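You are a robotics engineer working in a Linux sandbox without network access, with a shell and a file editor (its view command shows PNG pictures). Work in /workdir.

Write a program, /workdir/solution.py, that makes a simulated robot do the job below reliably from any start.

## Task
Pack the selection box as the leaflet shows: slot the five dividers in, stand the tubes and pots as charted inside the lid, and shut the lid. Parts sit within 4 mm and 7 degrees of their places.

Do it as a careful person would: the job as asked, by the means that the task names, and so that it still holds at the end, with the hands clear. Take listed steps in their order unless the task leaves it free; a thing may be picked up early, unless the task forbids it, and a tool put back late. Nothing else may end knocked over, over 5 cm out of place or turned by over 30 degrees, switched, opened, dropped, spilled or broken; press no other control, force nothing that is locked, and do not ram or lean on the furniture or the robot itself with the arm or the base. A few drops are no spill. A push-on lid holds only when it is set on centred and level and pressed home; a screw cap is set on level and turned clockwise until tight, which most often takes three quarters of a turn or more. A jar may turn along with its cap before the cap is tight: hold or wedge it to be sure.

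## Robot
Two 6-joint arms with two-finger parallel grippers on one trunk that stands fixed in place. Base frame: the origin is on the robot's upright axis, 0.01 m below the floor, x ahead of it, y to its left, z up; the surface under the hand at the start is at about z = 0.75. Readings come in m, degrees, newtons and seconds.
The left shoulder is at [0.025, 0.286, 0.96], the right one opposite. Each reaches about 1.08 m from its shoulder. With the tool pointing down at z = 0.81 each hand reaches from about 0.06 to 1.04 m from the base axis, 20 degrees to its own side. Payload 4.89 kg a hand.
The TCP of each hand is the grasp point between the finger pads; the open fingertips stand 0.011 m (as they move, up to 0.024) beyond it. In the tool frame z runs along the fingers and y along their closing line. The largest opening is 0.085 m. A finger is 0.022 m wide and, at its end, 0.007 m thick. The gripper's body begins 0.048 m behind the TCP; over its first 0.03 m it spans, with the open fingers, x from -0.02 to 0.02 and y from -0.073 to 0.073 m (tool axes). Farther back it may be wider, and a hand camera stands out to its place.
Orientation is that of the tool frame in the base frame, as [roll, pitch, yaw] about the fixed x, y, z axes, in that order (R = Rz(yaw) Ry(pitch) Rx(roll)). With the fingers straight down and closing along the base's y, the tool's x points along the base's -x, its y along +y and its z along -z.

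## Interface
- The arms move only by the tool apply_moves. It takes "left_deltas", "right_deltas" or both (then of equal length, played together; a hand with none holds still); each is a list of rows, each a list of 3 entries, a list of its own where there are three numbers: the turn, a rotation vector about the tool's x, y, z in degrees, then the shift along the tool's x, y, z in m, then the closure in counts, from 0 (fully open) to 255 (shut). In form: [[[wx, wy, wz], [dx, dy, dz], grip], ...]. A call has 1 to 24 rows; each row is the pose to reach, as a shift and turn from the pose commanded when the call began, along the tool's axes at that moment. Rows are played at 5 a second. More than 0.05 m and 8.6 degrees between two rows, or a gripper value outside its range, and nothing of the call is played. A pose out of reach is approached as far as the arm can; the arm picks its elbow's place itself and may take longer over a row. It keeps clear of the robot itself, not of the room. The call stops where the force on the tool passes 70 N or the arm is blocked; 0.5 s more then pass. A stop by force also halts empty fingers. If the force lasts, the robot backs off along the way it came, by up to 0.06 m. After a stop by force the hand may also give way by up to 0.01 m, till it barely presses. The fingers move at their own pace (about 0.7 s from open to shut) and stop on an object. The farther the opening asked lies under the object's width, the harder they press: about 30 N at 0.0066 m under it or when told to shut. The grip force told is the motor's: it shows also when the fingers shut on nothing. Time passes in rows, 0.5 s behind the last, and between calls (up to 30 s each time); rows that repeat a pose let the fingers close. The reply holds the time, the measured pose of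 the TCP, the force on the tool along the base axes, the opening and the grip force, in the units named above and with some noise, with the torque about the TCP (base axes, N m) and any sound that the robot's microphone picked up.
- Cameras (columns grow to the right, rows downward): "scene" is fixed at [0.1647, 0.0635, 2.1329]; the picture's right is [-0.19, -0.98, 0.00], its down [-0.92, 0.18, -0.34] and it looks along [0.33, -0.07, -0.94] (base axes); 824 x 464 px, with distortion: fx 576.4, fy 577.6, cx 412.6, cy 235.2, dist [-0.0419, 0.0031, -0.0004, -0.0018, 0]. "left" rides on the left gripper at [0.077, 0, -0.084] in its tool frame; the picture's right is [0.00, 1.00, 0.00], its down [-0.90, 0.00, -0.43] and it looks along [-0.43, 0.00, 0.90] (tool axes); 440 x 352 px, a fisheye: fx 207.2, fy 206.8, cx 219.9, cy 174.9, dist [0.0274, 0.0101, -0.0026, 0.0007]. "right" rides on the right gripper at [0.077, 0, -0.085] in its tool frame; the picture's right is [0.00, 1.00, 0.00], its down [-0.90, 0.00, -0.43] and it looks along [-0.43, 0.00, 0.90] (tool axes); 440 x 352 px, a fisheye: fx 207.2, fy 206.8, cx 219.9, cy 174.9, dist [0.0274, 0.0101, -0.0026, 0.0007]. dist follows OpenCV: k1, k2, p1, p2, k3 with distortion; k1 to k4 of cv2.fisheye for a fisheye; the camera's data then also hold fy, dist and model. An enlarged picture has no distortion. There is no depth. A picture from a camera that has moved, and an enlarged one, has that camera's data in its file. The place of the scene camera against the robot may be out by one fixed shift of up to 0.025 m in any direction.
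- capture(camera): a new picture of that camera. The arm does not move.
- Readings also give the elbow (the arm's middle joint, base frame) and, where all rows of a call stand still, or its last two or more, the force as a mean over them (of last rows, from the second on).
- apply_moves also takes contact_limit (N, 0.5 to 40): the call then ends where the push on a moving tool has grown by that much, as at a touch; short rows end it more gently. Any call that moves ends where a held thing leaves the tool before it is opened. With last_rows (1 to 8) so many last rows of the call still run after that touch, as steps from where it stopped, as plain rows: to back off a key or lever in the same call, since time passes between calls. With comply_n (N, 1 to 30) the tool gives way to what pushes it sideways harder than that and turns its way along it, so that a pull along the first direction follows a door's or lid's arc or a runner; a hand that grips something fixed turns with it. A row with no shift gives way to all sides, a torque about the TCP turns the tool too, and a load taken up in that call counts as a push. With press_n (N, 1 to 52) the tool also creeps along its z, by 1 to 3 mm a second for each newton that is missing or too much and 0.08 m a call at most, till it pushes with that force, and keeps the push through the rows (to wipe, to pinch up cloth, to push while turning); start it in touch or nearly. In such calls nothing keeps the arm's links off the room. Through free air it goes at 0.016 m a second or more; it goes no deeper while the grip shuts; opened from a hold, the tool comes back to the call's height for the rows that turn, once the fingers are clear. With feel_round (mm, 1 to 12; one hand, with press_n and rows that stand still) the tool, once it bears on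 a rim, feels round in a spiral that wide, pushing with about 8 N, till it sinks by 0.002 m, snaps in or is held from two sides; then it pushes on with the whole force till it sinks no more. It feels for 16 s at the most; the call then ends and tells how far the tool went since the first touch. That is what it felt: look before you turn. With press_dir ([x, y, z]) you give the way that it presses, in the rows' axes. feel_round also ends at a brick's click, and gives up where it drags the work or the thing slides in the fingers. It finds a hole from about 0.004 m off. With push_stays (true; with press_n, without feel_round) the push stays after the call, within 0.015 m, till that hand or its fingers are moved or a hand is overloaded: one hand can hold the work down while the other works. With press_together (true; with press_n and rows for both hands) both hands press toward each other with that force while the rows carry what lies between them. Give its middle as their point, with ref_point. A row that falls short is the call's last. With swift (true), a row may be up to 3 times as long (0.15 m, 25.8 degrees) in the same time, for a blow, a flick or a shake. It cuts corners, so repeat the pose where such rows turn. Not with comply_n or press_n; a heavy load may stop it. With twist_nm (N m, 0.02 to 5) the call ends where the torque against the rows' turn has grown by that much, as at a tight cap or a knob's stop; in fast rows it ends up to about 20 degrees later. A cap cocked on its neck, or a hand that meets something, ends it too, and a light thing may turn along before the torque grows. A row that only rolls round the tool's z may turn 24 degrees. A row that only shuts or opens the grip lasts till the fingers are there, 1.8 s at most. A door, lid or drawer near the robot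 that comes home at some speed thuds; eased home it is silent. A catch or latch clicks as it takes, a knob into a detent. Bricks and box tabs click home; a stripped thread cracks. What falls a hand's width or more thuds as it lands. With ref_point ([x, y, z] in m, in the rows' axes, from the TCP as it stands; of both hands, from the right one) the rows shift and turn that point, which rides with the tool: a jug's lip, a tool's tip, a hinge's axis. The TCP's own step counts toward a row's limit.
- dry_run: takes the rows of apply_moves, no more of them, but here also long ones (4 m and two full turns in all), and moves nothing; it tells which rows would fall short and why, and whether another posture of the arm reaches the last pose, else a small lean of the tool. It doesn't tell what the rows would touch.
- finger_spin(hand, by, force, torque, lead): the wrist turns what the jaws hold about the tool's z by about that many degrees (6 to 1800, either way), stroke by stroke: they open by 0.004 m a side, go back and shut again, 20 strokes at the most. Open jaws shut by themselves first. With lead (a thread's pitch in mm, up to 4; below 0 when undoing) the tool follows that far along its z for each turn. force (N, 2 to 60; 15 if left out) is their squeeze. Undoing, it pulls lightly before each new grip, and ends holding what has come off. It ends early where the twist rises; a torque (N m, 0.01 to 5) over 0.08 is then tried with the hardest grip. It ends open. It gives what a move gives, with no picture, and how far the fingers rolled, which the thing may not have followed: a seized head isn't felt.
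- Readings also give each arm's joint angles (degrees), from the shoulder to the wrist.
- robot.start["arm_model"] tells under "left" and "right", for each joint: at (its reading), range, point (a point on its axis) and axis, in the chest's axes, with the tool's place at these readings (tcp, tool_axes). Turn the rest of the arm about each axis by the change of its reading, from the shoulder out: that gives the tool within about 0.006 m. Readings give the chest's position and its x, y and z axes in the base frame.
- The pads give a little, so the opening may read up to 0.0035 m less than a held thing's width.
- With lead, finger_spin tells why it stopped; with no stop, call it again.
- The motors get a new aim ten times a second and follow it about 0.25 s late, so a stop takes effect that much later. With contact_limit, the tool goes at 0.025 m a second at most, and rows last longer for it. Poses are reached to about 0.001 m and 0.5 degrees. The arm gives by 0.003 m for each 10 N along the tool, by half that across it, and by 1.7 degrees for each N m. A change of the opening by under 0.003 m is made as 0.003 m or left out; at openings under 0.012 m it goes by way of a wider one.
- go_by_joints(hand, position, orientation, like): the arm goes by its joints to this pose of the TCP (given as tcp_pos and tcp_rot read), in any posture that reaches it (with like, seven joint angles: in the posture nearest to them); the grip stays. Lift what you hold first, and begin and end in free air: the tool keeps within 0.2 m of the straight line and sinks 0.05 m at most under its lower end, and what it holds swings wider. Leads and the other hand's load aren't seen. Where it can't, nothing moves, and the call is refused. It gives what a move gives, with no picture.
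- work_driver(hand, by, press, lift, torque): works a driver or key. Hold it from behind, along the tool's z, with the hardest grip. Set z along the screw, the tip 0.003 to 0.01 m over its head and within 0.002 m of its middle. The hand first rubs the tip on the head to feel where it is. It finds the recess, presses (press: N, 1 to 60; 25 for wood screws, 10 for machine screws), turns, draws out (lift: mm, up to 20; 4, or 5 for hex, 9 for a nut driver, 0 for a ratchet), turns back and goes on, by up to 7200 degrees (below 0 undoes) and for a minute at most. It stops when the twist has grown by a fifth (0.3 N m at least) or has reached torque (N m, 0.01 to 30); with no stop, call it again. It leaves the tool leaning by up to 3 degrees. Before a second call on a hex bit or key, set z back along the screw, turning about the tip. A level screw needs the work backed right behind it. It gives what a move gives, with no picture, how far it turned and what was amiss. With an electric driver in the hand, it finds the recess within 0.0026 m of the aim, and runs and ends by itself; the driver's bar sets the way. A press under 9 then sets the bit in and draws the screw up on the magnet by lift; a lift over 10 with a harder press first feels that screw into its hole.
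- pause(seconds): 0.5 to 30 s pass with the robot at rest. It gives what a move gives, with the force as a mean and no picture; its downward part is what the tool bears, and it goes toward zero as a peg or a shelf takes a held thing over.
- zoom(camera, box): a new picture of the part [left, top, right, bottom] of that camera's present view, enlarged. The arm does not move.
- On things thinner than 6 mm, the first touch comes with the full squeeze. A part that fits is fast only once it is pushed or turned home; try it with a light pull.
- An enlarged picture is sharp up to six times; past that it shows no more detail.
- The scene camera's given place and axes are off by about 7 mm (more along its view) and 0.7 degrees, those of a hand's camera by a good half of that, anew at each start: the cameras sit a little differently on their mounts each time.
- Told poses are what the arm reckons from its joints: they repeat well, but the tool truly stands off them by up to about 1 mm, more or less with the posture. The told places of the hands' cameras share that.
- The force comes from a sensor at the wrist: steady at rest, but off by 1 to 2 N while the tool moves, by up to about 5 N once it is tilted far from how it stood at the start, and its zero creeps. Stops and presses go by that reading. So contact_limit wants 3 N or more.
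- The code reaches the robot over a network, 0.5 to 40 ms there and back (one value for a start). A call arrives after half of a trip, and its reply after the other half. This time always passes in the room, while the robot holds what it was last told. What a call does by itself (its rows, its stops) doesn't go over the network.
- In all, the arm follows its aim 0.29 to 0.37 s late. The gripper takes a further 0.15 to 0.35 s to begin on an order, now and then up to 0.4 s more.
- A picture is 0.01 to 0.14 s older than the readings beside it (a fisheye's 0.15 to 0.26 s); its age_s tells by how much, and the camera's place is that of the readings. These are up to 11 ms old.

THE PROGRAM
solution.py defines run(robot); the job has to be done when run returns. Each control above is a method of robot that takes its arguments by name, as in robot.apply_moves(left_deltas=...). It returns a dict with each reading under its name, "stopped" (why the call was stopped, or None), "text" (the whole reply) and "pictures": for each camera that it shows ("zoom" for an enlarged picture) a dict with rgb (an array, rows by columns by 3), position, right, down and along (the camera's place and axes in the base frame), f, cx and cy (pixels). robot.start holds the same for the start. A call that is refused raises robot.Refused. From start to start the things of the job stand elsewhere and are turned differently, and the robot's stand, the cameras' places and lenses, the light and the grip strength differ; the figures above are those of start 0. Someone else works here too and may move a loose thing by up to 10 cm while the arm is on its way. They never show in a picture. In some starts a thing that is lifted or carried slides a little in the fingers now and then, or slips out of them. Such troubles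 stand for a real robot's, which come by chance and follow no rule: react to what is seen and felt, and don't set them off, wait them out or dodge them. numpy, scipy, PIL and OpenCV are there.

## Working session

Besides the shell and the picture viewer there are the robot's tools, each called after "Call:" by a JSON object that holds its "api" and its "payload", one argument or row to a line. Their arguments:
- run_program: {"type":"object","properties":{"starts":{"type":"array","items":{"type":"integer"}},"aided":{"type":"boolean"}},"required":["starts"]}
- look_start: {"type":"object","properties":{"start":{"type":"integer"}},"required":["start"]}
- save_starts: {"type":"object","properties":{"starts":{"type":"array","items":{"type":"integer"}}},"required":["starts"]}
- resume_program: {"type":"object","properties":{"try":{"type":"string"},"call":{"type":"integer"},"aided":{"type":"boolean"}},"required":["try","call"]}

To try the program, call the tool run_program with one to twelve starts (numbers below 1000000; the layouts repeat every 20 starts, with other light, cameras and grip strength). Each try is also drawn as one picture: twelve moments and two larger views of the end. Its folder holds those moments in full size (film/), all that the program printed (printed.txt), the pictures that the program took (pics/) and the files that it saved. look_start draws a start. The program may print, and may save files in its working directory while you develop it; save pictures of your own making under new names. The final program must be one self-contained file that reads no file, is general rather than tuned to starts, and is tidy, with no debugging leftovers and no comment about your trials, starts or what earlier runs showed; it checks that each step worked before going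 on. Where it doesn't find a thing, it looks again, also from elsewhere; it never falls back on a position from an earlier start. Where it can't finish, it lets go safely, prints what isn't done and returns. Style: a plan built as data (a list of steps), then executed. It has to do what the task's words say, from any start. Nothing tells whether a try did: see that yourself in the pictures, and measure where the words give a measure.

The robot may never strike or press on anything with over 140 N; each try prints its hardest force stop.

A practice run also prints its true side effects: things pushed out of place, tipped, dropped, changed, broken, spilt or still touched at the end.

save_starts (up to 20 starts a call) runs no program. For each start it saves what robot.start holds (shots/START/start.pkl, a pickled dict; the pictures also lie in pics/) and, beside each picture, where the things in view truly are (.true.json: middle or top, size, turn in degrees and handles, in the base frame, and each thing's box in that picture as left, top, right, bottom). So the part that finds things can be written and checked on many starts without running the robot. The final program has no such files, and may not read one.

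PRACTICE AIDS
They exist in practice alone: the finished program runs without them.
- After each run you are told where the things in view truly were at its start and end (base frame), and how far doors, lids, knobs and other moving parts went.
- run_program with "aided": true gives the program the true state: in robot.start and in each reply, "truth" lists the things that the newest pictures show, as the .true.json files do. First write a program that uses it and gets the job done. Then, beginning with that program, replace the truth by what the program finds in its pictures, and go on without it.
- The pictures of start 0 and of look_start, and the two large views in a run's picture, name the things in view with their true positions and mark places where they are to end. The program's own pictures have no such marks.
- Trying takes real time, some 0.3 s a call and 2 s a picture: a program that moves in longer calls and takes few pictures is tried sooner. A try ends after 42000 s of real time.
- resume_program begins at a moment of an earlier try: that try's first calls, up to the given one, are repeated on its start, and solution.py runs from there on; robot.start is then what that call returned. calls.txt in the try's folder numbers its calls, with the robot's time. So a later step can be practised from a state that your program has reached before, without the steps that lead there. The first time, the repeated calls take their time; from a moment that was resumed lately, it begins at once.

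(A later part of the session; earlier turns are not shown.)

```bash
cd /workdir && wc -l src/*.py && cat src/10_geometry.py src/20_vision.py
```

```text
  170 src/10_geometry.py
  317 src/20_vision.py
  186 src/30_arm.py
  173 src/40_parts.py
  159 src/50_bench.py
  218 src/60_survey.py
  523 src/70_pack.py
 1746 total
"""Packs the selection box: dividers in, tubes and pots as charted, lid shut.

Lengths are in metres and angles in degrees. Poses are 4 x 4 matrices in the base frame.
"""
import itertools
import math
from dataclasses import dataclass, replace
from typing import Callable

import cv2
import numpy as np
from scipy.optimize import least_squares
from scipy.spatial.distance import cdist
from scipy.spatial.transform import Rotation

# The box's frame: origin under its middle, x along it, y toward the hinge.
BOX_X, BOX_Y, BOX_TOP, BOX_FLOOR, WALL = 0.1188, 0.0486, 0.0316, 0.004, 0.0028
PITCH, RIB = 0.0468, 0.005
LID_DEPTH, LID_OPEN = 0.0215, 112.5
# A divider's frame: origin in the middle of its lower edge, x along it, z up.
LONG_HALF, SHORT_HALF, DIVIDER_HEIGHT, CARD = 0.1153, 0.0451, 0.028, 0.0027
# The holder's frame: origin under its middle, y toward the long divider.
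HOLDER_HALF, HOLDER_TOP, HOLDER_BLOCKS = 0.0798, 0.0076, (0.06, 0.028, 0.028, 0.028, 0.028)
LONG_SEAT, SHORT_SEAT_Y, SHORT_SEATS_X = 0.0615, -0.0304, (-0.0612, -0.0204, 0.0204, 0.0612)
# The leaflet's frame: origin in the middle of its foot, x toward its back.
LEAFLET_HALF, LEAFLET_LENGTH, LEAFLET_LEAN = 0.212, 0.307, 29.0
# The arms.
SHOULDER, UPPER_ARM, FOREARM = (0.06, 0.42, 0.96), 0.425, 0.392
WRIST_ASIDE, WRIST_LINK, TOOL_LENGTH, LINK_RADIUS = 0.134, 0.1, 0.242, 0.052
MAX_SPAN, MAX_ROLL, FULL_OPEN = 0.8125, 172.0, 0.085
NOMINAL_TABLE = 0.745
WORK_X, WORK_Y = (0.3, 1.25), (-0.65, 0.75)
UP = np.array([0.0, 0.0, 1.0])


class Trouble(Exception):
    """A step did not go as it should."""


# ---------------------------------------------------------------- geometry

def frame(rotation=np.eye(3), origin=(0, 0, 0)):
    pose = np.eye(4)
    pose[:3, :3], pose[:3, 3] = rotation, origin
    return pose


def shift(x=0.0, y=0.0, z=0.0):
    return frame(origin=(x, y, z))


def turn(axis, degrees):
    i, j = {"x": (1, 2), "y": (2, 0), "z": (0, 1)}[axis]
    c, s = math.cos(math.radians(degrees)), math.sin(math.radians(degrees))
    pose = np.eye(4)
    pose[i, i], pose[i, j], pose[j, i], pose[j, j] = c, -s, s, c
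    return pose


def nudge(six):
    """The pose of a shift and a rotation vector."""
    return frame(cv2.Rodrigues(np.radians(six[3:]))[0], six[:3])


def inverse(pose):
    return frame(pose[:3, :3].T, -pose[:3, :3].T @ pose[:3, 3])


def apply(pose, points):
    return np.asarray(points, float) @ pose[:3, :3].T + pose[:3, 3]


def norm(vectors):
    return np.linalg.norm(vectors, axis=-1)


def unit(vectors):
    return vectors / np.maximum(norm(vectors), 1e-12)[..., None]


def wrap(degrees):
    return (degrees + 180) % 360 - 180


def yaw_of(pose):
    return math.degrees(math.atan2(pose[1, 0], pose[0, 0]))


def distance(a, b):
    return float(norm(a[:3, 3] - b[:3, 3]))


def angle(a, b):
    return math.degrees(math.acos(np.clip((np.sum(a[:3, :3] * b[:3, :3]) - 1) / 2, -1, 1)))


def slope(vector):
    """The angle between a unit vector and straight up."""
    return math.degrees(math.acos(np.clip(vector[2], -1, 1)))


def pointing(heading, tilt=0.0):
    """Fingers down, the camera looking toward the heading; a tilt swings the fingers that way."""
    return turn("z", heading) @ turn("y", 180 - tilt)


def lattice(xs, ys, zs):
    return np.array(list(itertools.product(xs, ys, zs)), float)


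def circle(radius, z, count=48):
    t = np.linspace(0, 2 * math.pi, count, endpoint=False)
    return np.c_[radius * np.cos(t), radius * np.sin(t), np.full(count, z)]


def balls(points, radius):
    return np.c_[points, np.full(len(points), radius)]


def moved_balls(pose, some):
    return np.c_[apply(pose, some[:, :3]), some[:, 3]]


class Solid:
    """A cuboid between two corners, its upright edges rounded: an obstacle to hands and sight."""

    def __init__(self, pose, low, high, rounding=0.0):
        low, high = np.array(low, float), np.array(high, float)
        self.to_local = inverse(pose @ shift(*(low + high) / 2))
        self.half, self.rounding = abs(high - low) / 2, rounding

    def gap(self, points):
        q = abs(apply(self.to_local, points)) - self.half
        x, y, z = q[..., 0] + self.rounding, q[..., 1] + self.rounding, q[..., 2]
        side = np.hypot(np.maximum(x, 0), np.maximum(y, 0)) + np.minimum(np.maximum(x, y), 0)
        side -= self.rounding
        return np.hypot(np.maximum(side, 0), np.maximum(z, 0)) + np.minimum(np.maximum(side, z), 0)

    def entry(self, eye, rays):
        """How far along each unit ray from the eye the solid begins (inf where the ray misses)."""
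        start, rays = apply(self.to_local, eye), rays @ self.to_local[:3, :3].T + 1e-9
        a, b = (-self.half - 0.001 - start) / rays, (self.half + 0.001 - start) / rays
        enter, leave = np.minimum(a, b).max(-1), np.maximum(a, b).min(-1)
        return np.where((enter < leave) & (leave > 0), enter, np.inf)

    def hides(self, eye, points):
        return self.entry(eye, unit(points - eye)) < norm(points - eye) - 0.004


class Cluster:
    """An obstacle made of balls."""

    def __init__(self, some):
        self.balls = some

    def gap(self, points):
        gaps = cdist(points.reshape(-1, 3), self.balls[:, :3]) - self.balls[:, 3]
        return gaps.min(1).reshape(points.shape[:-1])


def least_gaps(poses, body, solids):
    """For each pose of a body of balls, its least gap to the solids."""
    poses = np.asarray(poses)
    centres = body[:, :3] @ np.swapaxes(poses[..., :3, :3], -1, -2) + poses[..., None, :3, 3]
    reach = (norm(body[:, :3]) + body[:, 3]).max() + 0.05
    gaps = np.full(poses.shape[:-2], 0.05)
    for solid in solids:
        near = solid.gap(poses[..., :3, 3]) < reach
        gaps[near] = np.minimum(gaps[near], (solid.gap(centres[near]) - body[:, 3]).min(-1))
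    return gaps


# ---------------------------------------------------------------- vision

def tint(hue, spread, least, most=1.0):
    """A test for colours near a hue whose saturation lies between two bounds."""
    def test(rgb):
        h, s, v = np.moveaxis(cv2.cvtColor(rgb.astype(np.float32), cv2.COLOR_RGB2HSV), -1, 0)
        return (abs(wrap(h - hue)) <= spread) & (s >= least) & (s <= most) & (v > 18)
    return test


def is_pale(rgb):
    return tint(0, 180, 0.0, 0.3)(rgb) & (rgb[..., 1] > 45)


is_plum = tint(323, 24, 0.2)
is_wood = tint(31, 13, 0.34, 0.8)
is_card = tint(43, 20, 0.085, 0.34)
is_mint = tint(135, 35, 0.08, 0.4)
IS_COLOUR = {"red": tint(0, 12, 0.36), "orange": tint(24, 12, 0.45), "yellow": tint(50, 12, 0.45),
             "green": tint(112, 22, 0.33), "purple": tint(274, 22, 0.3)}


@dataclass
class Shape:
    """A convex body of one colour. Between the heights 'blank' its outline shows no clean edge."""
    corners: np.ndarray
    colour: Callable
    blank: tuple = (0.0, 0.0)


class View:
    """A white-balanced picture with its camera's pose and the balls of the hand in front of it."""

    def __init__(self, picture, gains, mount=np.eye(4), screen=np.zeros((0, 4))):
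        self.rgb = (picture["rgb"] * gains).astype(np.float32)
        self.smooth = cv2.GaussianBlur(self.rgb, (0, 0), 0.7)
        axes = np.c_[picture["right"], picture["down"], picture["along"]]
        self.pose = frame(Rotation.from_matrix(axes).as_matrix(), picture["position"]) @ mount
        self.screen = screen
        self.focal = np.array([picture["f"], picture.get("fy", picture["f"])])
        self.centre = np.array([picture["cx"], picture["cy"]])
        self.model, self.dist = picture.get("model"), picture.get("dist")

    @property
    def eye(self):
        return self.pose[:3, 3]

    def whiten(self, points):
        """Rebalances the colours so that the points are grey; returns the gains used."""
        grey = self.colours(points)[0] + 1
        gains = np.median(grey.mean(1, keepdims=True) / grey, axis=0)
        self.rgb, self.smooth = self.rgb * gains, self.smooth * gains
        return gains

    def rays(self):
        """The unit ray through each pixel of an enlarged picture."""
        rows, columns = np.indices(self.rgb.shape[:2])
        flat = (np.stack([columns, rows], -1) - self.centre) / self.focal
        return unit(np.dstack([flat, np.ones(rows.shape)])) @ self.pose[:3, :3].T

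    def pixels(self, local):
        """Where points given in the camera's frame fall in the picture."""
        if self.model == "fisheye":
            t = np.arctan2(norm(local[..., :2]), local[..., 2])
            bent = t * np.polyval([*self.dist[::-1], 1], t * t)
            return unit(local[..., :2]) * bent[..., None] * self.focal + self.centre
        flat = local[..., :2] / np.maximum(local[..., 2:], 1e-3)
        if self.model == "radial":
            flat = flat * (1 + self.dist[0] * np.minimum(norm(flat), 1.5) ** 2)[..., None]
        return flat * self.focal + self.centre

    def project(self, points):
        return self.pixels(apply(inverse(self.pose), points))

    def frames(self, points):
        uv = self.project(points)
        return ((uv > 4) & (uv < np.array(self.rgb.shape[1::-1]) - 5)).all(-1)

    def sees(self, points, solids=()):
        points = np.asarray(points, float)
        seen = self.frames(points)
        for solid in solids:
            seen &= ~solid.hides(self.eye, points)
        rays, centres = points - self.eye, self.screen[:, :3] - self.eye
        along = np.clip(unit(rays) @ centres.T, 0, norm(rays)[:, None])
        off = norm(centres) ** 2 - 2 * along * (unit(rays) @ centres.T) + along ** 2
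        return seen & (off > (self.screen[:, 3] + 0.0015) ** 2).all(1)

    def at(self, uv, image=None):
        uv = np.clip(uv, -1e4, 1e4).astype(np.float32)
        return cv2.remap(self.smooth if image is None else image, uv[..., 0], uv[..., 1],
                         cv2.INTER_LINEAR)

    def colours(self, points):
        """The colours at a grid of points (a plain list counts as one row)."""
        uv = self.project(points)
        return self.at(uv if uv.ndim == 3 else uv[None])

    def edges(self, uv, normals, inside, reach):
        """How far along each normal the colour stops being 'inside', and where that was found."""
        steps = np.arange(-reach - 6.0, reach + 7)
        line = uv[:, None] + steps[:, None] * normals[:, None]
        aside = (normals[:, ::-1] * [1, -1])[:, None]
        sharp, soft = (sum(self.at(line + k * aside, image) for k in (-1.5, 0, 1.5)) / 3
                       for image in (self.rgb, self.smooth))
        member = inside(soft).astype(np.float32)
        other = (1 - member) * (soft.max(-1) > 10)
        behind = np.array([[1, 1, 1, 0, 0, 0, 0, 0, 0]]) / 3
        score = np.minimum(cv2.filter2D(member, -1, behind), cv2.filter2D(other, -1, behind[:, ::-1]))
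        rank = score + 0.1 * cv2.filter2D(member, -1, np.array([[1.0, 0, -1]])) - 0.1 * abs(steps) / reach
        rows, best = np.arange(len(uv)), rank[:, 6:-6].argmax(1) + 6
        slope = norm(np.diff(sharp, axis=1) * [0.55, 0.75, 0.35])
        near = best[:, None] + np.arange(-2, 2)
        peak = near[rows, slope[rows[:, None], near].argmax(1)]
        a, b, c = (np.log(slope[rows, peak + k] + 2) for k in (-1, 0, 1))
        fine = np.clip(0.5 * (a - c) / np.minimum(a - 2 * b + c, -1e-3), -1, 1)
        return steps[peak] + 0.5 + fine, score[rows, best] > 0.9

    def outline(self, pose, shape, solids):
        """Visible points of a shape's outline (in its own frame), their pixels and normals."""
        local = apply(inverse(self.pose) @ pose, shape.corners)
        flat = local[:, :2] / np.maximum(local[:, 2:], 1e-3)
        hull = cv2.convexHull((flat * 1000).astype(np.float32), returnPoints=False)[:, 0]
        ring = shape.corners[np.r_[hull, hull[0]]]
        run = np.r_[0, np.cumsum(norm(np.diff(ring, axis=0)))]
        marks = (np.arange(160) + 0.5) * run[-1] / 160
        points, ahead = (np.array([np.interp(marks + d, run, axis) for axis in ring.T]).T
                         for d in (0, 1e-5))
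        seen = self.sees(apply(pose, points), solids)
        seen &= (points[:, 2] <= shape.blank[0]) | (points[:, 2] >= shape.blank[1])
        uv = self.project(apply(pose, points))
        normals = unit(self.project(apply(pose, ahead)) - uv)[:, ::-1] * [1, -1]
        return points[seen], uv[seen], normals[seen]


def white_gains(rgb):
    """Gains that turn the grey bench and walls neutral."""
    pixels = cv2.blur(rgb, (5, 5)).astype(np.float32)
    gains = np.ones(3)
    for most in (0.2, 0.1):
        grey = pixels[tint(0, 180, 0, most)(pixels * gains) & (pixels[..., 1] > 75)]
        if len(grey):
            gains = np.median(grey.mean(1, keepdims=True) / grey, axis=0)
    return gains


@dataclass
class Fit:
    pose: np.ndarray
    share: float        # the part of the visible outline on which the picture has an edge
    count: int          # the number of such points
    remount: np.ndarray


def fit_outline(views, shapes, pose, freedom, reach, solids=(), about=None, mount_freedom=(0,) * 6):
    """Moves a model, and the camera's mount if that is free, till its outline meets the edges.

    freedom is the expected error along and round the axes of the frame 'about', or else the model's
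    own (0 where fixed), and reach is how far off the edges are sought.
    """
    about = pose if about is None else about
    spread = np.r_[freedom, mount_freedom].astype(float)
    free = np.flatnonzero(spread)
    cameras = {view: view.pose for view in views}

    def unpack(x):
        full = np.zeros(12)
        full[free] = x * spread[free]
        return about @ nudge(full[:6]) @ inverse(about) @ pose, nudge(full[6:])

    def misses(x):
        placed, mounted = unpack(x)
        return np.concatenate([
            ((view.pixels(apply(inverse(cameras[view] @ mounted) @ placed, points)) - uv) * normals).sum(1)
            for view, points, uv, normals in found])

    x = np.zeros(len(free))
    for part_of_reach in (1, 0.5, 0.15, 0):
        placed, mounted = unpack(x)
        found, sought = [], 0
        for view, shape in itertools.product(views, shapes):
            view.pose = cameras[view] @ mounted
            points, uv, normals = view.outline(placed, shape, solids)
            if len(points):
                scale = view.focal[0] / distance(view.pose, placed)
                offsets, ok = view.edges(uv, normals, shape.colour, int(part_of_reach * reach * scale) + 3)
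                found.append((view, points[ok], (uv + offsets[:, None] * normals)[ok], normals[ok]))
                sought += len(points)
        if sum(len(entry[1]) for entry in found) < 12:
            return Fit(pose, 0.0, 0, np.eye(4))
        soft = 0.6 + 0.2 * part_of_reach * reach * scale

        def costs(x):
            miss = misses(x) / soft
            return np.r_[0.5 * np.sign(miss) * np.sqrt(np.log1p(miss ** 2)), x]
        x = least_squares(costs, x, max_nfev=25).x
    good = int((abs(misses(x)) < max(1.2, 0.0005 * scale)).sum())
    placed, mounted = unpack(x)
    return Fit(placed, good / sought, good, mounted)


class Silhouette:
    """Where a view has a colour that no known thing accounts for."""

    def __init__(self, view, colour, table, solids, alike):
        self.view, rays = view, view.rays()
        self.range = np.min([solid.entry(view.eye, rays) for solid in solids], 0)
        known = np.isfinite(np.min([solid.entry(view.eye, rays) for solid in alike], 0))
        self.scale = view.focal[0] / (view.eye[2] - table)
        hand = np.zeros(known.shape, np.uint8)
        for *centre, radius in view.screen[apply(inverse(view.pose), view.screen[:, :3])[:, 2] > 0.03]:
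            size = 1.3 * radius * view.focal[0] / norm(centre - view.eye)
            cv2.circle(hand, view.project(centre).astype(int).tolist(), int(size), 1, -1)
        match = colour(view.smooth).astype(np.uint8)
        solidly = cv2.morphologyEx(match, cv2.MORPH_CLOSE, np.ones((7, 7)))
        too_big = cv2.dilate(cv2.erode(solidly, self.disc(0.05)), self.disc(0.07))
        self.mask = match * (1 - too_big) * (1 - cv2.dilate(known.astype(np.uint8), self.disc(0.002)))
        self.votes = (self.mask - (1.0 - match) * (1 - hand)).astype(np.float32)

    def disc(self, width):
        return cv2.getStructuringElement(cv2.MORPH_ELLIPSE, (int(width * self.scale) | 1,) * 2)

    def patches(self, height, least):
        """The middles, taken to be at that height, of the patches larger than 'least'."""
        merged = cv2.morphologyEx(cv2.medianBlur(self.mask, 3), cv2.MORPH_CLOSE, self.disc(0.014))
        _, _, sizes, middles = cv2.connectedComponentsWithStats(merged)
        columns, rows = middles[1:][sizes[1:, cv2.CC_STAT_AREA] > least * self.scale ** 2].astype(int).T
        rays = self.view.rays()[rows, columns]
        return self.view.eye + rays * (height - self.view.eye[2]) / rays[:, 2:]

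    def support(self, poses, skin, blur):
        """For each pose of a skin, the area that it shows on the colour less that off it."""
        turned = np.swapaxes(poses[:, :3, :3], 1, 2)
        points = skin[:, :3] @ turned + poses[:, None, :3, 3]
        facing = np.maximum((skin[:, 3:] @ turned * unit(self.view.eye - points)).sum(-1), 0)
        uv = self.view.project(points)
        shown = norm(points - self.view.eye) < self.view.at(uv, np.minimum(self.range, 9)) + 0.006
        votes = self.view.at(uv, cv2.GaussianBlur(self.votes, (0, 0), blur * self.scale))
        return (facing * shown * votes).sum(1)


def match_silhouettes(silhouettes, skin, guesses, floor):
    """Breeds guessed poses of a skin till one fills the silhouettes; returns it with its support.

    A skin's rows are points of the coloured surface with their normals, as long as their areas.
    """
    chance, middle = np.random.default_rng(0), skin[:, :3].mean(0)
    poses = guesses[:, None]
    for size, families in zip(np.geomspace(0.006, 0.0004, 24), np.geomspace(60, 3, 24).astype(int)):
        flat = poses.reshape(-1, 4, 4)
        sunk = np.maximum(floor - (skin[:, :3] @ flat[:, 2, :3].T + flat[:, 2, 3]).min(0), 0)
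        support = sum(one.support(flat, skin, size / 3 + 0.0004) for one in silhouettes) - 0.1 * sunk
        support = support.reshape(poses.shape[:2])
        order = np.argsort(-support.max(1))[:families]
        best = poses[order, support[order].argmax(1)]
        steps = chance.normal(size=(families, 24, 6)) * size * (chance.random((families, 24, 6)) < 0.5)
        steps[:, 0] = 0
        levers = np.hypot(*(np.roll(np.ptp(skin[:, :3], axis=0), k) for k in (1, 2))) / 2
        changes = np.tile(np.eye(4), (families, 24, 1, 1))
        turns = Rotation.from_rotvec((steps[..., 3:] / levers).reshape(-1, 3)).as_matrix()
        changes[..., :3, :3], changes[..., :3, 3] = turns.reshape(families, 24, 3, 3), steps[..., :3]
        poses = best[:, None] @ shift(*middle) @ changes @ shift(*-middle)
    return best[0], float(support.max()) / len(silhouettes)


def bench_grid(z, step, xs=WORK_X, ys=WORK_Y):
    x, y = np.meshgrid(np.arange(*xs, step), np.arange(*ys, step))
    return np.stack([x, y, np.full_like(x, z)], -1)


def spot(views, pattern, table, yaws):
    """The pose on the bench at which a pattern of colour patches matches best, and its score.

    A pattern lists (colour test, height, patches), each patch as (x0, x1, y0, y1, weight).
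    """
    step, size = 0.004, 60
    maps = []
    for test, height, _ in pattern:
        grid = bench_grid(table + height, step)
        colours = [view.colours(grid) for view in views]
        hits = [test(c) for c in colours]
        looks = sum((hit | (c.max(-1) > 60)).astype(np.float32) for hit, c in zip(hits, colours))
        maps.append(sum(hit.astype(np.float32) for hit in hits) / np.maximum(looks, 1))
    around = bench_grid(0, 1, (-size, size + 1), (-size, size + 1)) * step
    best = (-np.inf, None)
    for yaw in yaws:
        x, y, _ = np.moveaxis(apply(turn("z", -yaw), around), -1, 0)
        score = 0
        for image, (_, _, patches) in zip(maps, pattern):
            masks = [((x >= x0) & (x <= x1) & (y >= y0) & (y <= y1), w) for x0, x1, y0, y1, w in patches]
            kernel = sum(w * mask / mask.sum() for mask, w in masks)
            score = score + cv2.filter2D(image, -1, kernel, borderType=cv2.BORDER_CONSTANT)
        if score.max() > best[0]:
            x, y, _ = grid[np.unravel_index(score.argmax(), score.shape)]
            best = (float(score.max()), shift(x, y, table) @ turn("z", yaw))
    return best[1], best[0]


def island(half_x, half_y, border):
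    """Patches that score 1 for a rectangle of a colour with none of it around."""
    ratio = half_x * half_y / ((half_x + border) * (half_y + border) - half_x * half_y)
    return [(-half_x, half_x, -half_y, half_y, 1 + ratio),
            (-half_x - border, half_x + border, -half_y - border, half_y + border, -1 - ratio)]


BOX_PATTERN = [(is_plum, 0.02, island(BOX_X, BOX_Y, 0.03)),
               (is_mint, 0.118, [(-0.11, 0.11, 0.086, 0.103, 0.3), (-0.11, 0.11, -0.103, -0.086, -0.3)])]
HOLDER_PATTERN = [(is_wood, HOLDER_TOP, island(HOLDER_HALF, HOLDER_HALF, 0.025))]
LEAFLET_PATTERN = [
    (is_mint, 0.064, [(0.026, 0.044, y - 0.036, y + 0.036, 0.2) for y in (0.051, -0.051, -0.153)]
     + [(x, x + 0.012, -0.19, 0.09, -0.3) for x in (-0.016, 0.074)]),
    (is_plum, 0.152, [(0.075, 0.093, y - 0.036, y + 0.036, 0.15) for y in (0.155, 0.051, -0.051, -0.153)]
     + [(0.03, 0.045, -0.19, 0.19, -0.4)])]
BOX_SHAPE = Shape(lattice((-BOX_X, BOX_X), (-BOX_Y, BOX_Y), (0, BOX_TOP)), is_plum)
HOLDER_SHAPE = Shape(lattice(*[(-HOLDER_HALF, HOLDER_HALF)] * 2, (0, HOLDER_TOP - 0.0008)), is_wood)
```

```bash
cd /workdir && cat src/30_arm.py src/40_parts.py
```

```text
# ---------------------------------------------------------------- arms

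def fingertip(opening):
    """How far the fingertips stand beyond the TCP."""
    return math.sqrt(0.05715 ** 2 - (opening / 2 - 0.005) ** 2) - 0.0332


def hand_balls(opening, camera):
    """The gripper and its camera as balls (x, y, z, radius) in the tool's frame."""
    tip, y = fingertip(opening), opening / 2
    knuckle, elbow = (y + 0.026, tip - 0.051), (0.057 + 0.11 * opening, -0.066 - 0.28 * opening)
    finger = np.vstack([
        balls(lattice((-0.0075, -0.0025, 0.0025, 0.0075), [y + 0.0035],
                      tip - np.array([0.0035, 0.01, 0.017, 0.024, 0.031])), 0.0035),
        balls(lattice((-0.004, 0.004), [y + 0.0082], tip - np.array([0.012, 0.02, 0.028, 0.036])), 0.005),
        balls(lattice((-0.007, 0.007), (y + 0.008, y + 0.017), [tip - 0.047]), 0.0075),
        balls([(x, *p) for x in (-0.006, 0.006) for p in np.linspace(knuckle, elbow, 5)], 0.008),
        balls([(x, *p) for x in (-0.0115, 0.0115)
               for p in np.linspace((y + 0.008, tip - 0.045), (0.013, -0.082), 5)[1:]], 0.0075),
        balls([(0, 0.012, -0.066), (0, 0.033, -0.085)], 0.015),
        balls([(-0.045, 0.008, -0.098), (-0.045, 0.008, -0.115)], 0.012)])
    return np.vstack([finger, finger * [1, -1, 1, 1], balls(circle(0.028, -0.114, 10), 0.011),
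                      balls(lattice([0], [0], (-0.145, -0.175, -0.205)), 0.042),
                      balls([camera + (0.005, 0, -0.019)], 0.022)])


def grip_counts(opening):
    widths, counts = (0, 0.0185, 0.0312, 0.0484, 0.0653, FULL_OPEN), (255, 200, 160, 110, 60, 0)
    return int(round(np.interp(opening, widths, counts)))


class Arm:
    """One arm with its gripper and camera."""

    def __init__(self, robot, name):
        self.robot, self.name, self.side = robot, name, 1 if name == "left" else -1
        self.shoulder = np.array(SHOULDER) * (1, self.side, 1)
        self.reading = robot.start
        self.aim, self.opening = self.pose, FULL_OPEN
        self.load, self.grasp = None, None      # the part in the fingers, and how it is held
        picture = robot.start["pictures"][name]
        self.gains, self.mount = white_gains(picture["rgb"]), np.eye(4)
        self.lens = View(picture, self.gains)
        self.told_camera = inverse(self.pose) @ self.lens.pose

    @property
    def pose(self):
        rotation = Rotation.from_euler("xyz", self.reading[self.name + "_tcp_rot"], degrees=True)
        return frame(rotation.as_matrix(), self.reading[self.name + "_tcp_pos"])

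    @property
    def width(self):
        return self.reading[self.name + "_gripper_width"]

    @property
    def load_pose(self):
        return self.pose @ inverse(self.grasp.tool)

    @property
    def camera(self):
        return self.told_camera @ self.mount

    def body(self, opening=None):
        """The balls of the hand as it is now with its load, or of the empty hand at an opening."""
        hand = hand_balls(min(self.width, FULL_OPEN) if opening is None else opening, self.camera[:3, 3])
        if opening is None and self.load:
            return np.vstack([moved_balls(inverse(self.grasp.tool), self.load.balls), hand])
        return hand

    def posture(self, poses):
        """For each tool pose: the shoulder-to-wrist span (inf out of reach), the hand's heading
        counted on through the wrist's roll, and the balls of the wrist and forearm."""
        poses = np.asarray(poses)
        x, z = poses[:, :3, 0], poses[:, :3, 2]
        wrist = poses[:, :3, 3] - TOOL_LENGTH * z - self.shoulder
        bearing = (np.arctan2(wrist[:, 1], wrist[:, 0])
                   + self.side * np.arcsin(np.minimum(WRIST_ASIDE / norm(wrist[:, :2]), 1)))
        ahead = np.c_[np.cos(bearing), np.sin(bearing), 0 * bearing]
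        aside = np.cross(UP, ahead)
        link = unit(np.cross(z, aside))
        knee = wrist - WRIST_LINK * link
        end = knee + self.side * WRIST_ASIDE * aside
        span = norm(end)
        roll = np.degrees(np.arctan2((np.cross(link, x) * z).sum(1), -(link * x).sum(1)))
        along = (span ** 2 + UPPER_ARM ** 2 - FOREARM ** 2) / (2 * span)
        rise = np.sqrt(np.maximum(UPPER_ARM ** 2 - along ** 2, 0))
        elbow = unit(end) * along[:, None] + np.cross(unit(end), aside) * rise[:, None]
        centres = [wrist, wrist - 0.05 * link, knee - 0.008 * link, (knee + end) / 2,
                   end + self.side * 0.01 * aside] + [end + k * (elbow - end) for k in (0.15, 0.3, 0.45, 0.6)]
        ok = ((span < MAX_SPAN) & ((end * ahead).sum(1) > 0.17) & (abs(roll) < MAX_ROLL)
              & (abs((z * aside).sum(1)) < 0.9))
        return np.where(ok, span, np.inf), np.degrees(bearing) + roll, np.stack(centres, 1) + self.shoulder

    def obstacle(self):
        """The hand and forearm as they stand now."""
        links = balls(self.posture([self.pose])[2][0], LINK_RADIUS)
        return Cluster(np.vstack([moved_balls(self.pose, self.body()), links]))

    def between(self, start, end, parts):
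        """Poses on the straight way from start to end, turning the way that the wrist can."""
        swings, headings = [], []
        for pose in (start, end):
            axis = np.cross((0, 0, -1), pose[:3, 2])
            swings.append(unit(axis) * math.degrees(math.atan2(norm(axis), -pose[2, 2])))
            headings.append(yaw_of(nudge(np.r_[0, 0, 0, -swings[-1]]) @ pose) + 180)
        wound = np.diff(self.posture([start, end])[1])[0]
        sweep = wound + wrap(headings[1] - headings[0] - wound)
        first, last = np.r_[start[:3, 3], swings[0]], np.r_[end[:3, 3], swings[1]]
        return [nudge(first + k * (last - first)) @ pointing(headings[0] + k * sweep) for k in parts]

    def leg(self, start, end, stride):
        """The rows from start to end, easing in and out."""
        probe = self.between(start, end, np.linspace(0, 1, 9))
        turning = 8 * max(angle(a, b) for a, b in zip(probe, probe[1:]))
        count = math.ceil(max(distance(start, end) / stride, turning / 8, 0.01))
        paces = np.convolve(np.ones(count), np.ones(3 if stride > 0.01 else 1))
        return self.between(start, end, np.cumsum(paces) / paces.sum())

    def play(self, poses, **options):
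        """Plays poses as rows; returns why it stopped, or None."""
        for chunk in np.array_split(np.array(poses), math.ceil(len(poses) / 21)):
            steps = inverse(self.aim) @ chunk
            turns = Rotation.from_matrix(steps[:, :3, :3]).as_rotvec(degrees=True)
            rows = [[w.tolist(), step[:3, 3].tolist(), grip_counts(self.opening)]
                    for w, step in zip(turns, steps)]
            self.reading = self.robot.apply_moves(**{self.name + "_deltas": rows}, **options)
            stopped = self.reading["stopped"]
            self.aim = self.pose if stopped else chunk[-1]
            if self.load and self.width < self.grasp.width - 0.0015:
                part, self.load = self.load, None
                part.lose(self.pose @ inverse(self.grasp.tool))
                raise Trouble(f"the {part.name} slipped out of the fingers")
            if stopped:
                return stopped
        return None

    def move(self, *goals, stride=0.04):
        """Goes through the goals in free air."""
        rows = [row for a, b in zip((self.aim,) + goals, goals) for row in self.leg(a, b, stride)]
        stopped = self.play(rows)
        if stopped:
            raise Trouble(stopped)

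    def feel(self, goal, limit, stride=0.003):
        """Goes slowly toward the goal; returns whether something stopped the hand."""
        return bool(self.play(self.leg(self.aim, goal, stride), contact_limit=limit))

    def grip(self, opening):
        if opening != self.opening:
            self.opening = opening
            self.play([self.aim] * 2)

    def seize(self, part, grasp):
        """Shuts the fingers on the part; returns whether they hold something of its width."""
        self.grip(max(0.0, grasp.width - grasp.squeeze))
        if self.width > max(0.001, grasp.width - 0.003) and self.width < grasp.width + 0.0025:
            self.load, self.grasp, part.packed = part, replace(grasp, width=self.width), False
        return self.load is part

    def let_go(self):
        self.load = None
        self.grip(self.grasp.release)

    def settle(self):
        """Lets the hand come to rest in free air."""
        self.reading = self.robot.pause(seconds=0.5)
        self.aim = self.pose

    def picture(self, points=None, of_load=False):
        """A picture from the hand at rest: enlarged to show the points, or else the whole view."""
        self.settle()
        if points is None:
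            picture = self.robot.capture(camera=self.name)["pictures"][self.name]
        else:
            local = apply(inverse(self.pose @ self.camera), points)
            flat = np.clip(local[:, :2] / np.maximum(local[:, 2:], 1e-3), -1.0, 1.0)
            middle, half = (flat.min(0) + flat.max(0)) / 2, max(np.ptp(flat, axis=0).max() / 2, 0.18)
            middle = np.clip(middle, half - 1.0, 1.0 - half)
            uv = self.lens.pixels(lattice(*[(m - half, m + half) for m in middle], [1]))
            box = [uv[:2, 0].mean(), uv[::2, 1].mean(), uv[2:, 0].mean(), uv[1::2, 1].mean()]
            reply = self.robot.zoom(camera=self.name, box=[int(round(side)) for side in box])
            picture = reply["pictures"]["zoom"]
        screen = self.body(self.width if of_load else None)
        return View(picture, self.gains, self.mount, moved_balls(self.pose, screen[:-1]))


# ---------------------------------------------------------------- parts

@dataclass
class Grasp:
    tool: np.ndarray        # the tool's pose in the part's frame
    width: float
    openings: tuple         # to come down with, the roomiest first
    release: float
    cost: float = 0.0
    squeeze: float = 0.008
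    graze: float = 0.0      # how early the fingertips may meet what the part lies on


def pinch(x, z, tilt, width):
    """The tool's pose in a part's frame with the fingertips' lowest corner at height z."""
    drop = 0.0075 * abs(math.sin(math.radians(tilt))) + 0.0035 * (1 - math.cos(math.radians(tilt)))
    return shift(x, 0, z + drop) @ pointing(0, tilt) @ shift(z=-fingertip(width))


class Part:
    """Something to be packed. Its pose is None as long as it is not known."""
    pose, last_seen, place, packed, height = None, None, None, False, 0.0

    def lose(self, pose):
        self.pose, self.last_seen, self.packed = None, pose[:3, 3].copy(), False

    @property
    def middle(self):
        return shift(z=self.height / 2)

    def flipped(self, pose):
        return pose @ self.middle @ turn("x", 180) @ inverse(self.middle)


class Divider(Part):
    height, yaws, colour_test = DIVIDER_HEIGHT, (0, 180), staticmethod(is_card)

    def __init__(self, name, half):
        self.name, self.half = name, half
        faces = (-CARD / 2, CARD / 2)
        self.shapes = [Shape(np.vstack([lattice((-half, half), faces, (0.004, self.height)),
                                        lattice((0.002 - half, half - 0.002), faces, [0])]), is_card)]
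        along = np.linspace(0.002 - half, half - 0.002, 15 + int(100 * half))
        self.balls = balls(lattice(along, [0], (0.002, self.height - 0.002)), 0.0015)
        step = 2 * half / len(along)
        self.skin = np.array(
            [(x, y, z, 0, np.sign(y) * step * 0.007, 0) for x in along for y in faces
             for z in (0.0015, 0.009, 0.019, 0.0265)]
            + [(x, 0, z, 0, 0, way * step * CARD) for x in along for z, way in ((0, -1), (self.height, 1))])
        if half == LONG_HALF:
            self.notches = lattice(PITCH * np.arange(-1.5, 2), [0], np.arange(0.018, 0.027, 0.001))
        else:
            self.notches = lattice([0], [0], np.arange(0.002, 0.011, 0.001))

    def solid(self):
        return Solid(self.pose, (-self.half, -CARD / 2, 0), (self.half, CARD / 2, self.height))

    def grasps(self):
        """By its faces from above, beside the notches, best with one end under the camera."""
        offsets = (0, -0.045) if self.half == LONG_HALF else (-0.021, 0.021)
        return [Grasp(pinch(x, 0.013, tilt, CARD), CARD, (0.022,), 0.013, 30 * abs(self.half + x - 0.07))
                for x in offsets for tilt in (0, 7, -7, 14, -14, 22, -22, 30, -30)]

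    def odd_grasps(self):
        """By its faces from any side, or lightly by its long edges: for one that has fallen."""
        end = self.half - 0.015
        offsets = np.linspace(-end, end, 7 if self.half == LONG_HALF else 5)
        faces = [pinch(x, 0.015, tilt, CARD) for x in offsets for tilt in (0, 30, -30, 55, -55)]
        faces += [self.middle @ turn("y", 90) @ pinch(0, end, tilt, CARD) for tilt in (0, 20, -20)]
        edges = [self.middle @ turn("x", 90) @ pinch(x, -0.004, tilt, self.height)
                 for x in offsets for tilt in (0, 20, -20, 40, -40)]
        flips = (np.eye(4), self.flipped(turn("z", 180)))
        return ([Grasp(flip @ tool, CARD, (0.022, 0.013), 0.022) for tool in faces for flip in flips]
                + [Grasp(flip @ tool, self.height, (0.042, 0.035), 0.038, 0.5, 0.0045, 0.0055)
                   for tool in edges for flip in flips])

    def attitudes(self):
        """The ways to leave it on the bench, the better kind first: flat, or about to fall flat."""
        flat = [shift(z=CARD / 2) @ turn("x", 90) @ inverse(self.middle)]
        leaning = [shift(z=0.0125) @ turn("x", roll) @ inverse(self.middle) for roll in (35, 145)]
        return [[turn("z", yaw) @ pose for yaw in range(0, 360, 45) for pose in flat + leaning]]

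    def right_way_up(self, views, pose):
        """How clearly the views show notches where the pose has them."""
        def look(view, aside):
            return view.colours(apply(pose @ shift(aside), self.notches))[0]
        return sum(np.minimum(*(norm(look(view, 0) - look(view, aside)) for aside in (-0.007, 0.007))).mean()
                   * abs(unit(view.eye - pose[:3, 3]) @ pose[:3, 1]) for view in views)


class Sweet(Part):
    """A tube or a pot; its frame's origin is in the middle of its foot."""
    yaws = range(0, 360, 15)

    def __init__(self, kind, colour):
        self.name, self.kind, self.colour_test = f"{colour} {kind}", kind, IS_COLOUR[colour]
        self.radius, self.height = r, h = (0.0145, 0.044) if kind == "tube" else (0.0165, 0.043)
        cap = [circle(r, h - 0.0075), circle(r - 0.0002, h - 0.0005), circle(r - 0.0007, h)]
        if kind == "tube":
            self.shapes = [Shape(np.vstack(cap + [circle(0.0125, 0.004)]), self.colour_test, (0, 0.035)),
                           Shape(circle(0.009, h), is_pale)]
            bands = [(0.0125, z, 0.0078, 0) for z in (0.007, 0.015, 0.023, 0.031)] + [(0.012, h, 0, 0.0055)]
        else:
            self.shapes = [Shape(np.vstack(cap + [circle(0.0133, 0)]), self.colour_test, (0.011, 0.035))]
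            bands = [(0.0133 + 0.07 * z, z, 0.006, 0) for z in (0.002, 0.0095, 0.028, 0.033)]
            bands += [(0.0125, h, 0, 0.008), (0.004, h, 0, 0.008), (0.01, 0, 0, -0.009)]
        bands += [(r, h - 0.006, 0.004, 0), (r, h - 0.0015, 0.004, 0)]
        self.skin = np.vstack([np.c_[circle(radius, z, 16), circle(wall, top, 16) * radius * math.pi / 8]
                               for radius, z, wall, top in bands])
        self.balls = np.vstack([balls(circle(r - 0.003, z, 8), 0.003) for z in (0.003, h / 2, h - 0.003)])

    def solid(self):
        r = self.radius
        return Solid(self.pose, (-r, -r, 0), (r, r, self.height), r)

    def grasp(self, tool, width, cost=0.0):
        return Grasp(tool, width, (width + 0.026, width + 0.012), width + 0.006, cost)

    def grasps(self):
        """By its cap, so that in the box the fingers stay over the dividers."""
        width = 2 * self.radius
        return [self.grasp(pinch(0.003 * np.sign(tilt), DIVIDER_HEIGHT + 0.003, tilt, width), width)
                for tilt in (0, 8, -8, 16, -16, 24, -24)]

    def odd_grasps(self):
        """Aslant by its cap or its body, or by its ends: for one that lies, or stands far off."""
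        def across(z, tilt, width, turned=0):
            axes = shift(z=z) @ turn("x", turned) @ pointing(0, tilt)
            return axes @ shift(z=0.004 - fingertip(width)), width
        body = 0.029 if self.kind == "tube" else 0.031
        return ([self.grasp(*across(0.033, side * tilt, 2 * self.radius))
                 for tilt in (24, 32, 39, 46, 53, 60, 75, 90) for side in (1, -1)]
                + [self.grasp(*across(0.02, side * tilt, body), 1) for tilt in (120, 135, 150) for side in (1, -1)]
                + [self.grasp(*across(self.height / 2, 0, self.height, turned), 1) for turned in (90, -90)])

    def attitudes(self):
        """The ways to leave it on the bench, the better kind first: standing, or lying."""
        lying = shift(z=self.radius) @ turn("y", 90) @ inverse(self.middle)
        return [[np.eye(4)], [turn("z", yaw) @ lying for yaw in range(0, 360, 90)]]

    def right_way_up(self, views, pose):
        """How well the views show the cap where the pose has it."""
        return fit_outline(views, self.shapes, pose, (0.002,) * 3 + (4, 4, 0), 0.003, about=pose @ self.middle).count


def cap_candidates(view, height):
    """Places at which the view shows something like a cap: (kind, colour, point)."""
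    step = 0.0015
    coarse = bench_grid(height, 0.02).reshape(-1, 3)
    shown = coarse[view.frames(coarse)]
    if len(shown) < 2:
        return
    low, high = shown.min(0) - 0.03, shown.max(0) + 0.03
    grid = bench_grid(height, step, (low[0], high[0]), (low[1], high[1]))
    colours = view.colours(grid)
    radii = norm(bench_grid(0, 1, (-17, 18), (-17, 18))) * step

    def fill(mask, inner, outer):
        ring = (radii >= inner) & (radii <= outer)
        return cv2.filter2D(mask.astype(np.float32), -1, ring / ring.sum())

    pale = fill(is_pale(colours), 0, 0.006)
    for colour, test in IS_COLOUR.items():
        mask = test(colours)
        spill = fill(mask, 0.019, 0.025)
        for kind, score, least in (("pot", fill(mask, 0, 0.0145), 0.88),
                                   ("tube", np.minimum(fill(mask, 0.0102, 0.0135), pale), 0.65)):
            count, labels = cv2.connectedComponents(((score > least) & (spill < 0.5)).astype(np.uint8))
            for label in range(1, count):
                blob = labels == label
                yield kind, colour, grid[blob][(score - spill)[blob].argmax()]
```

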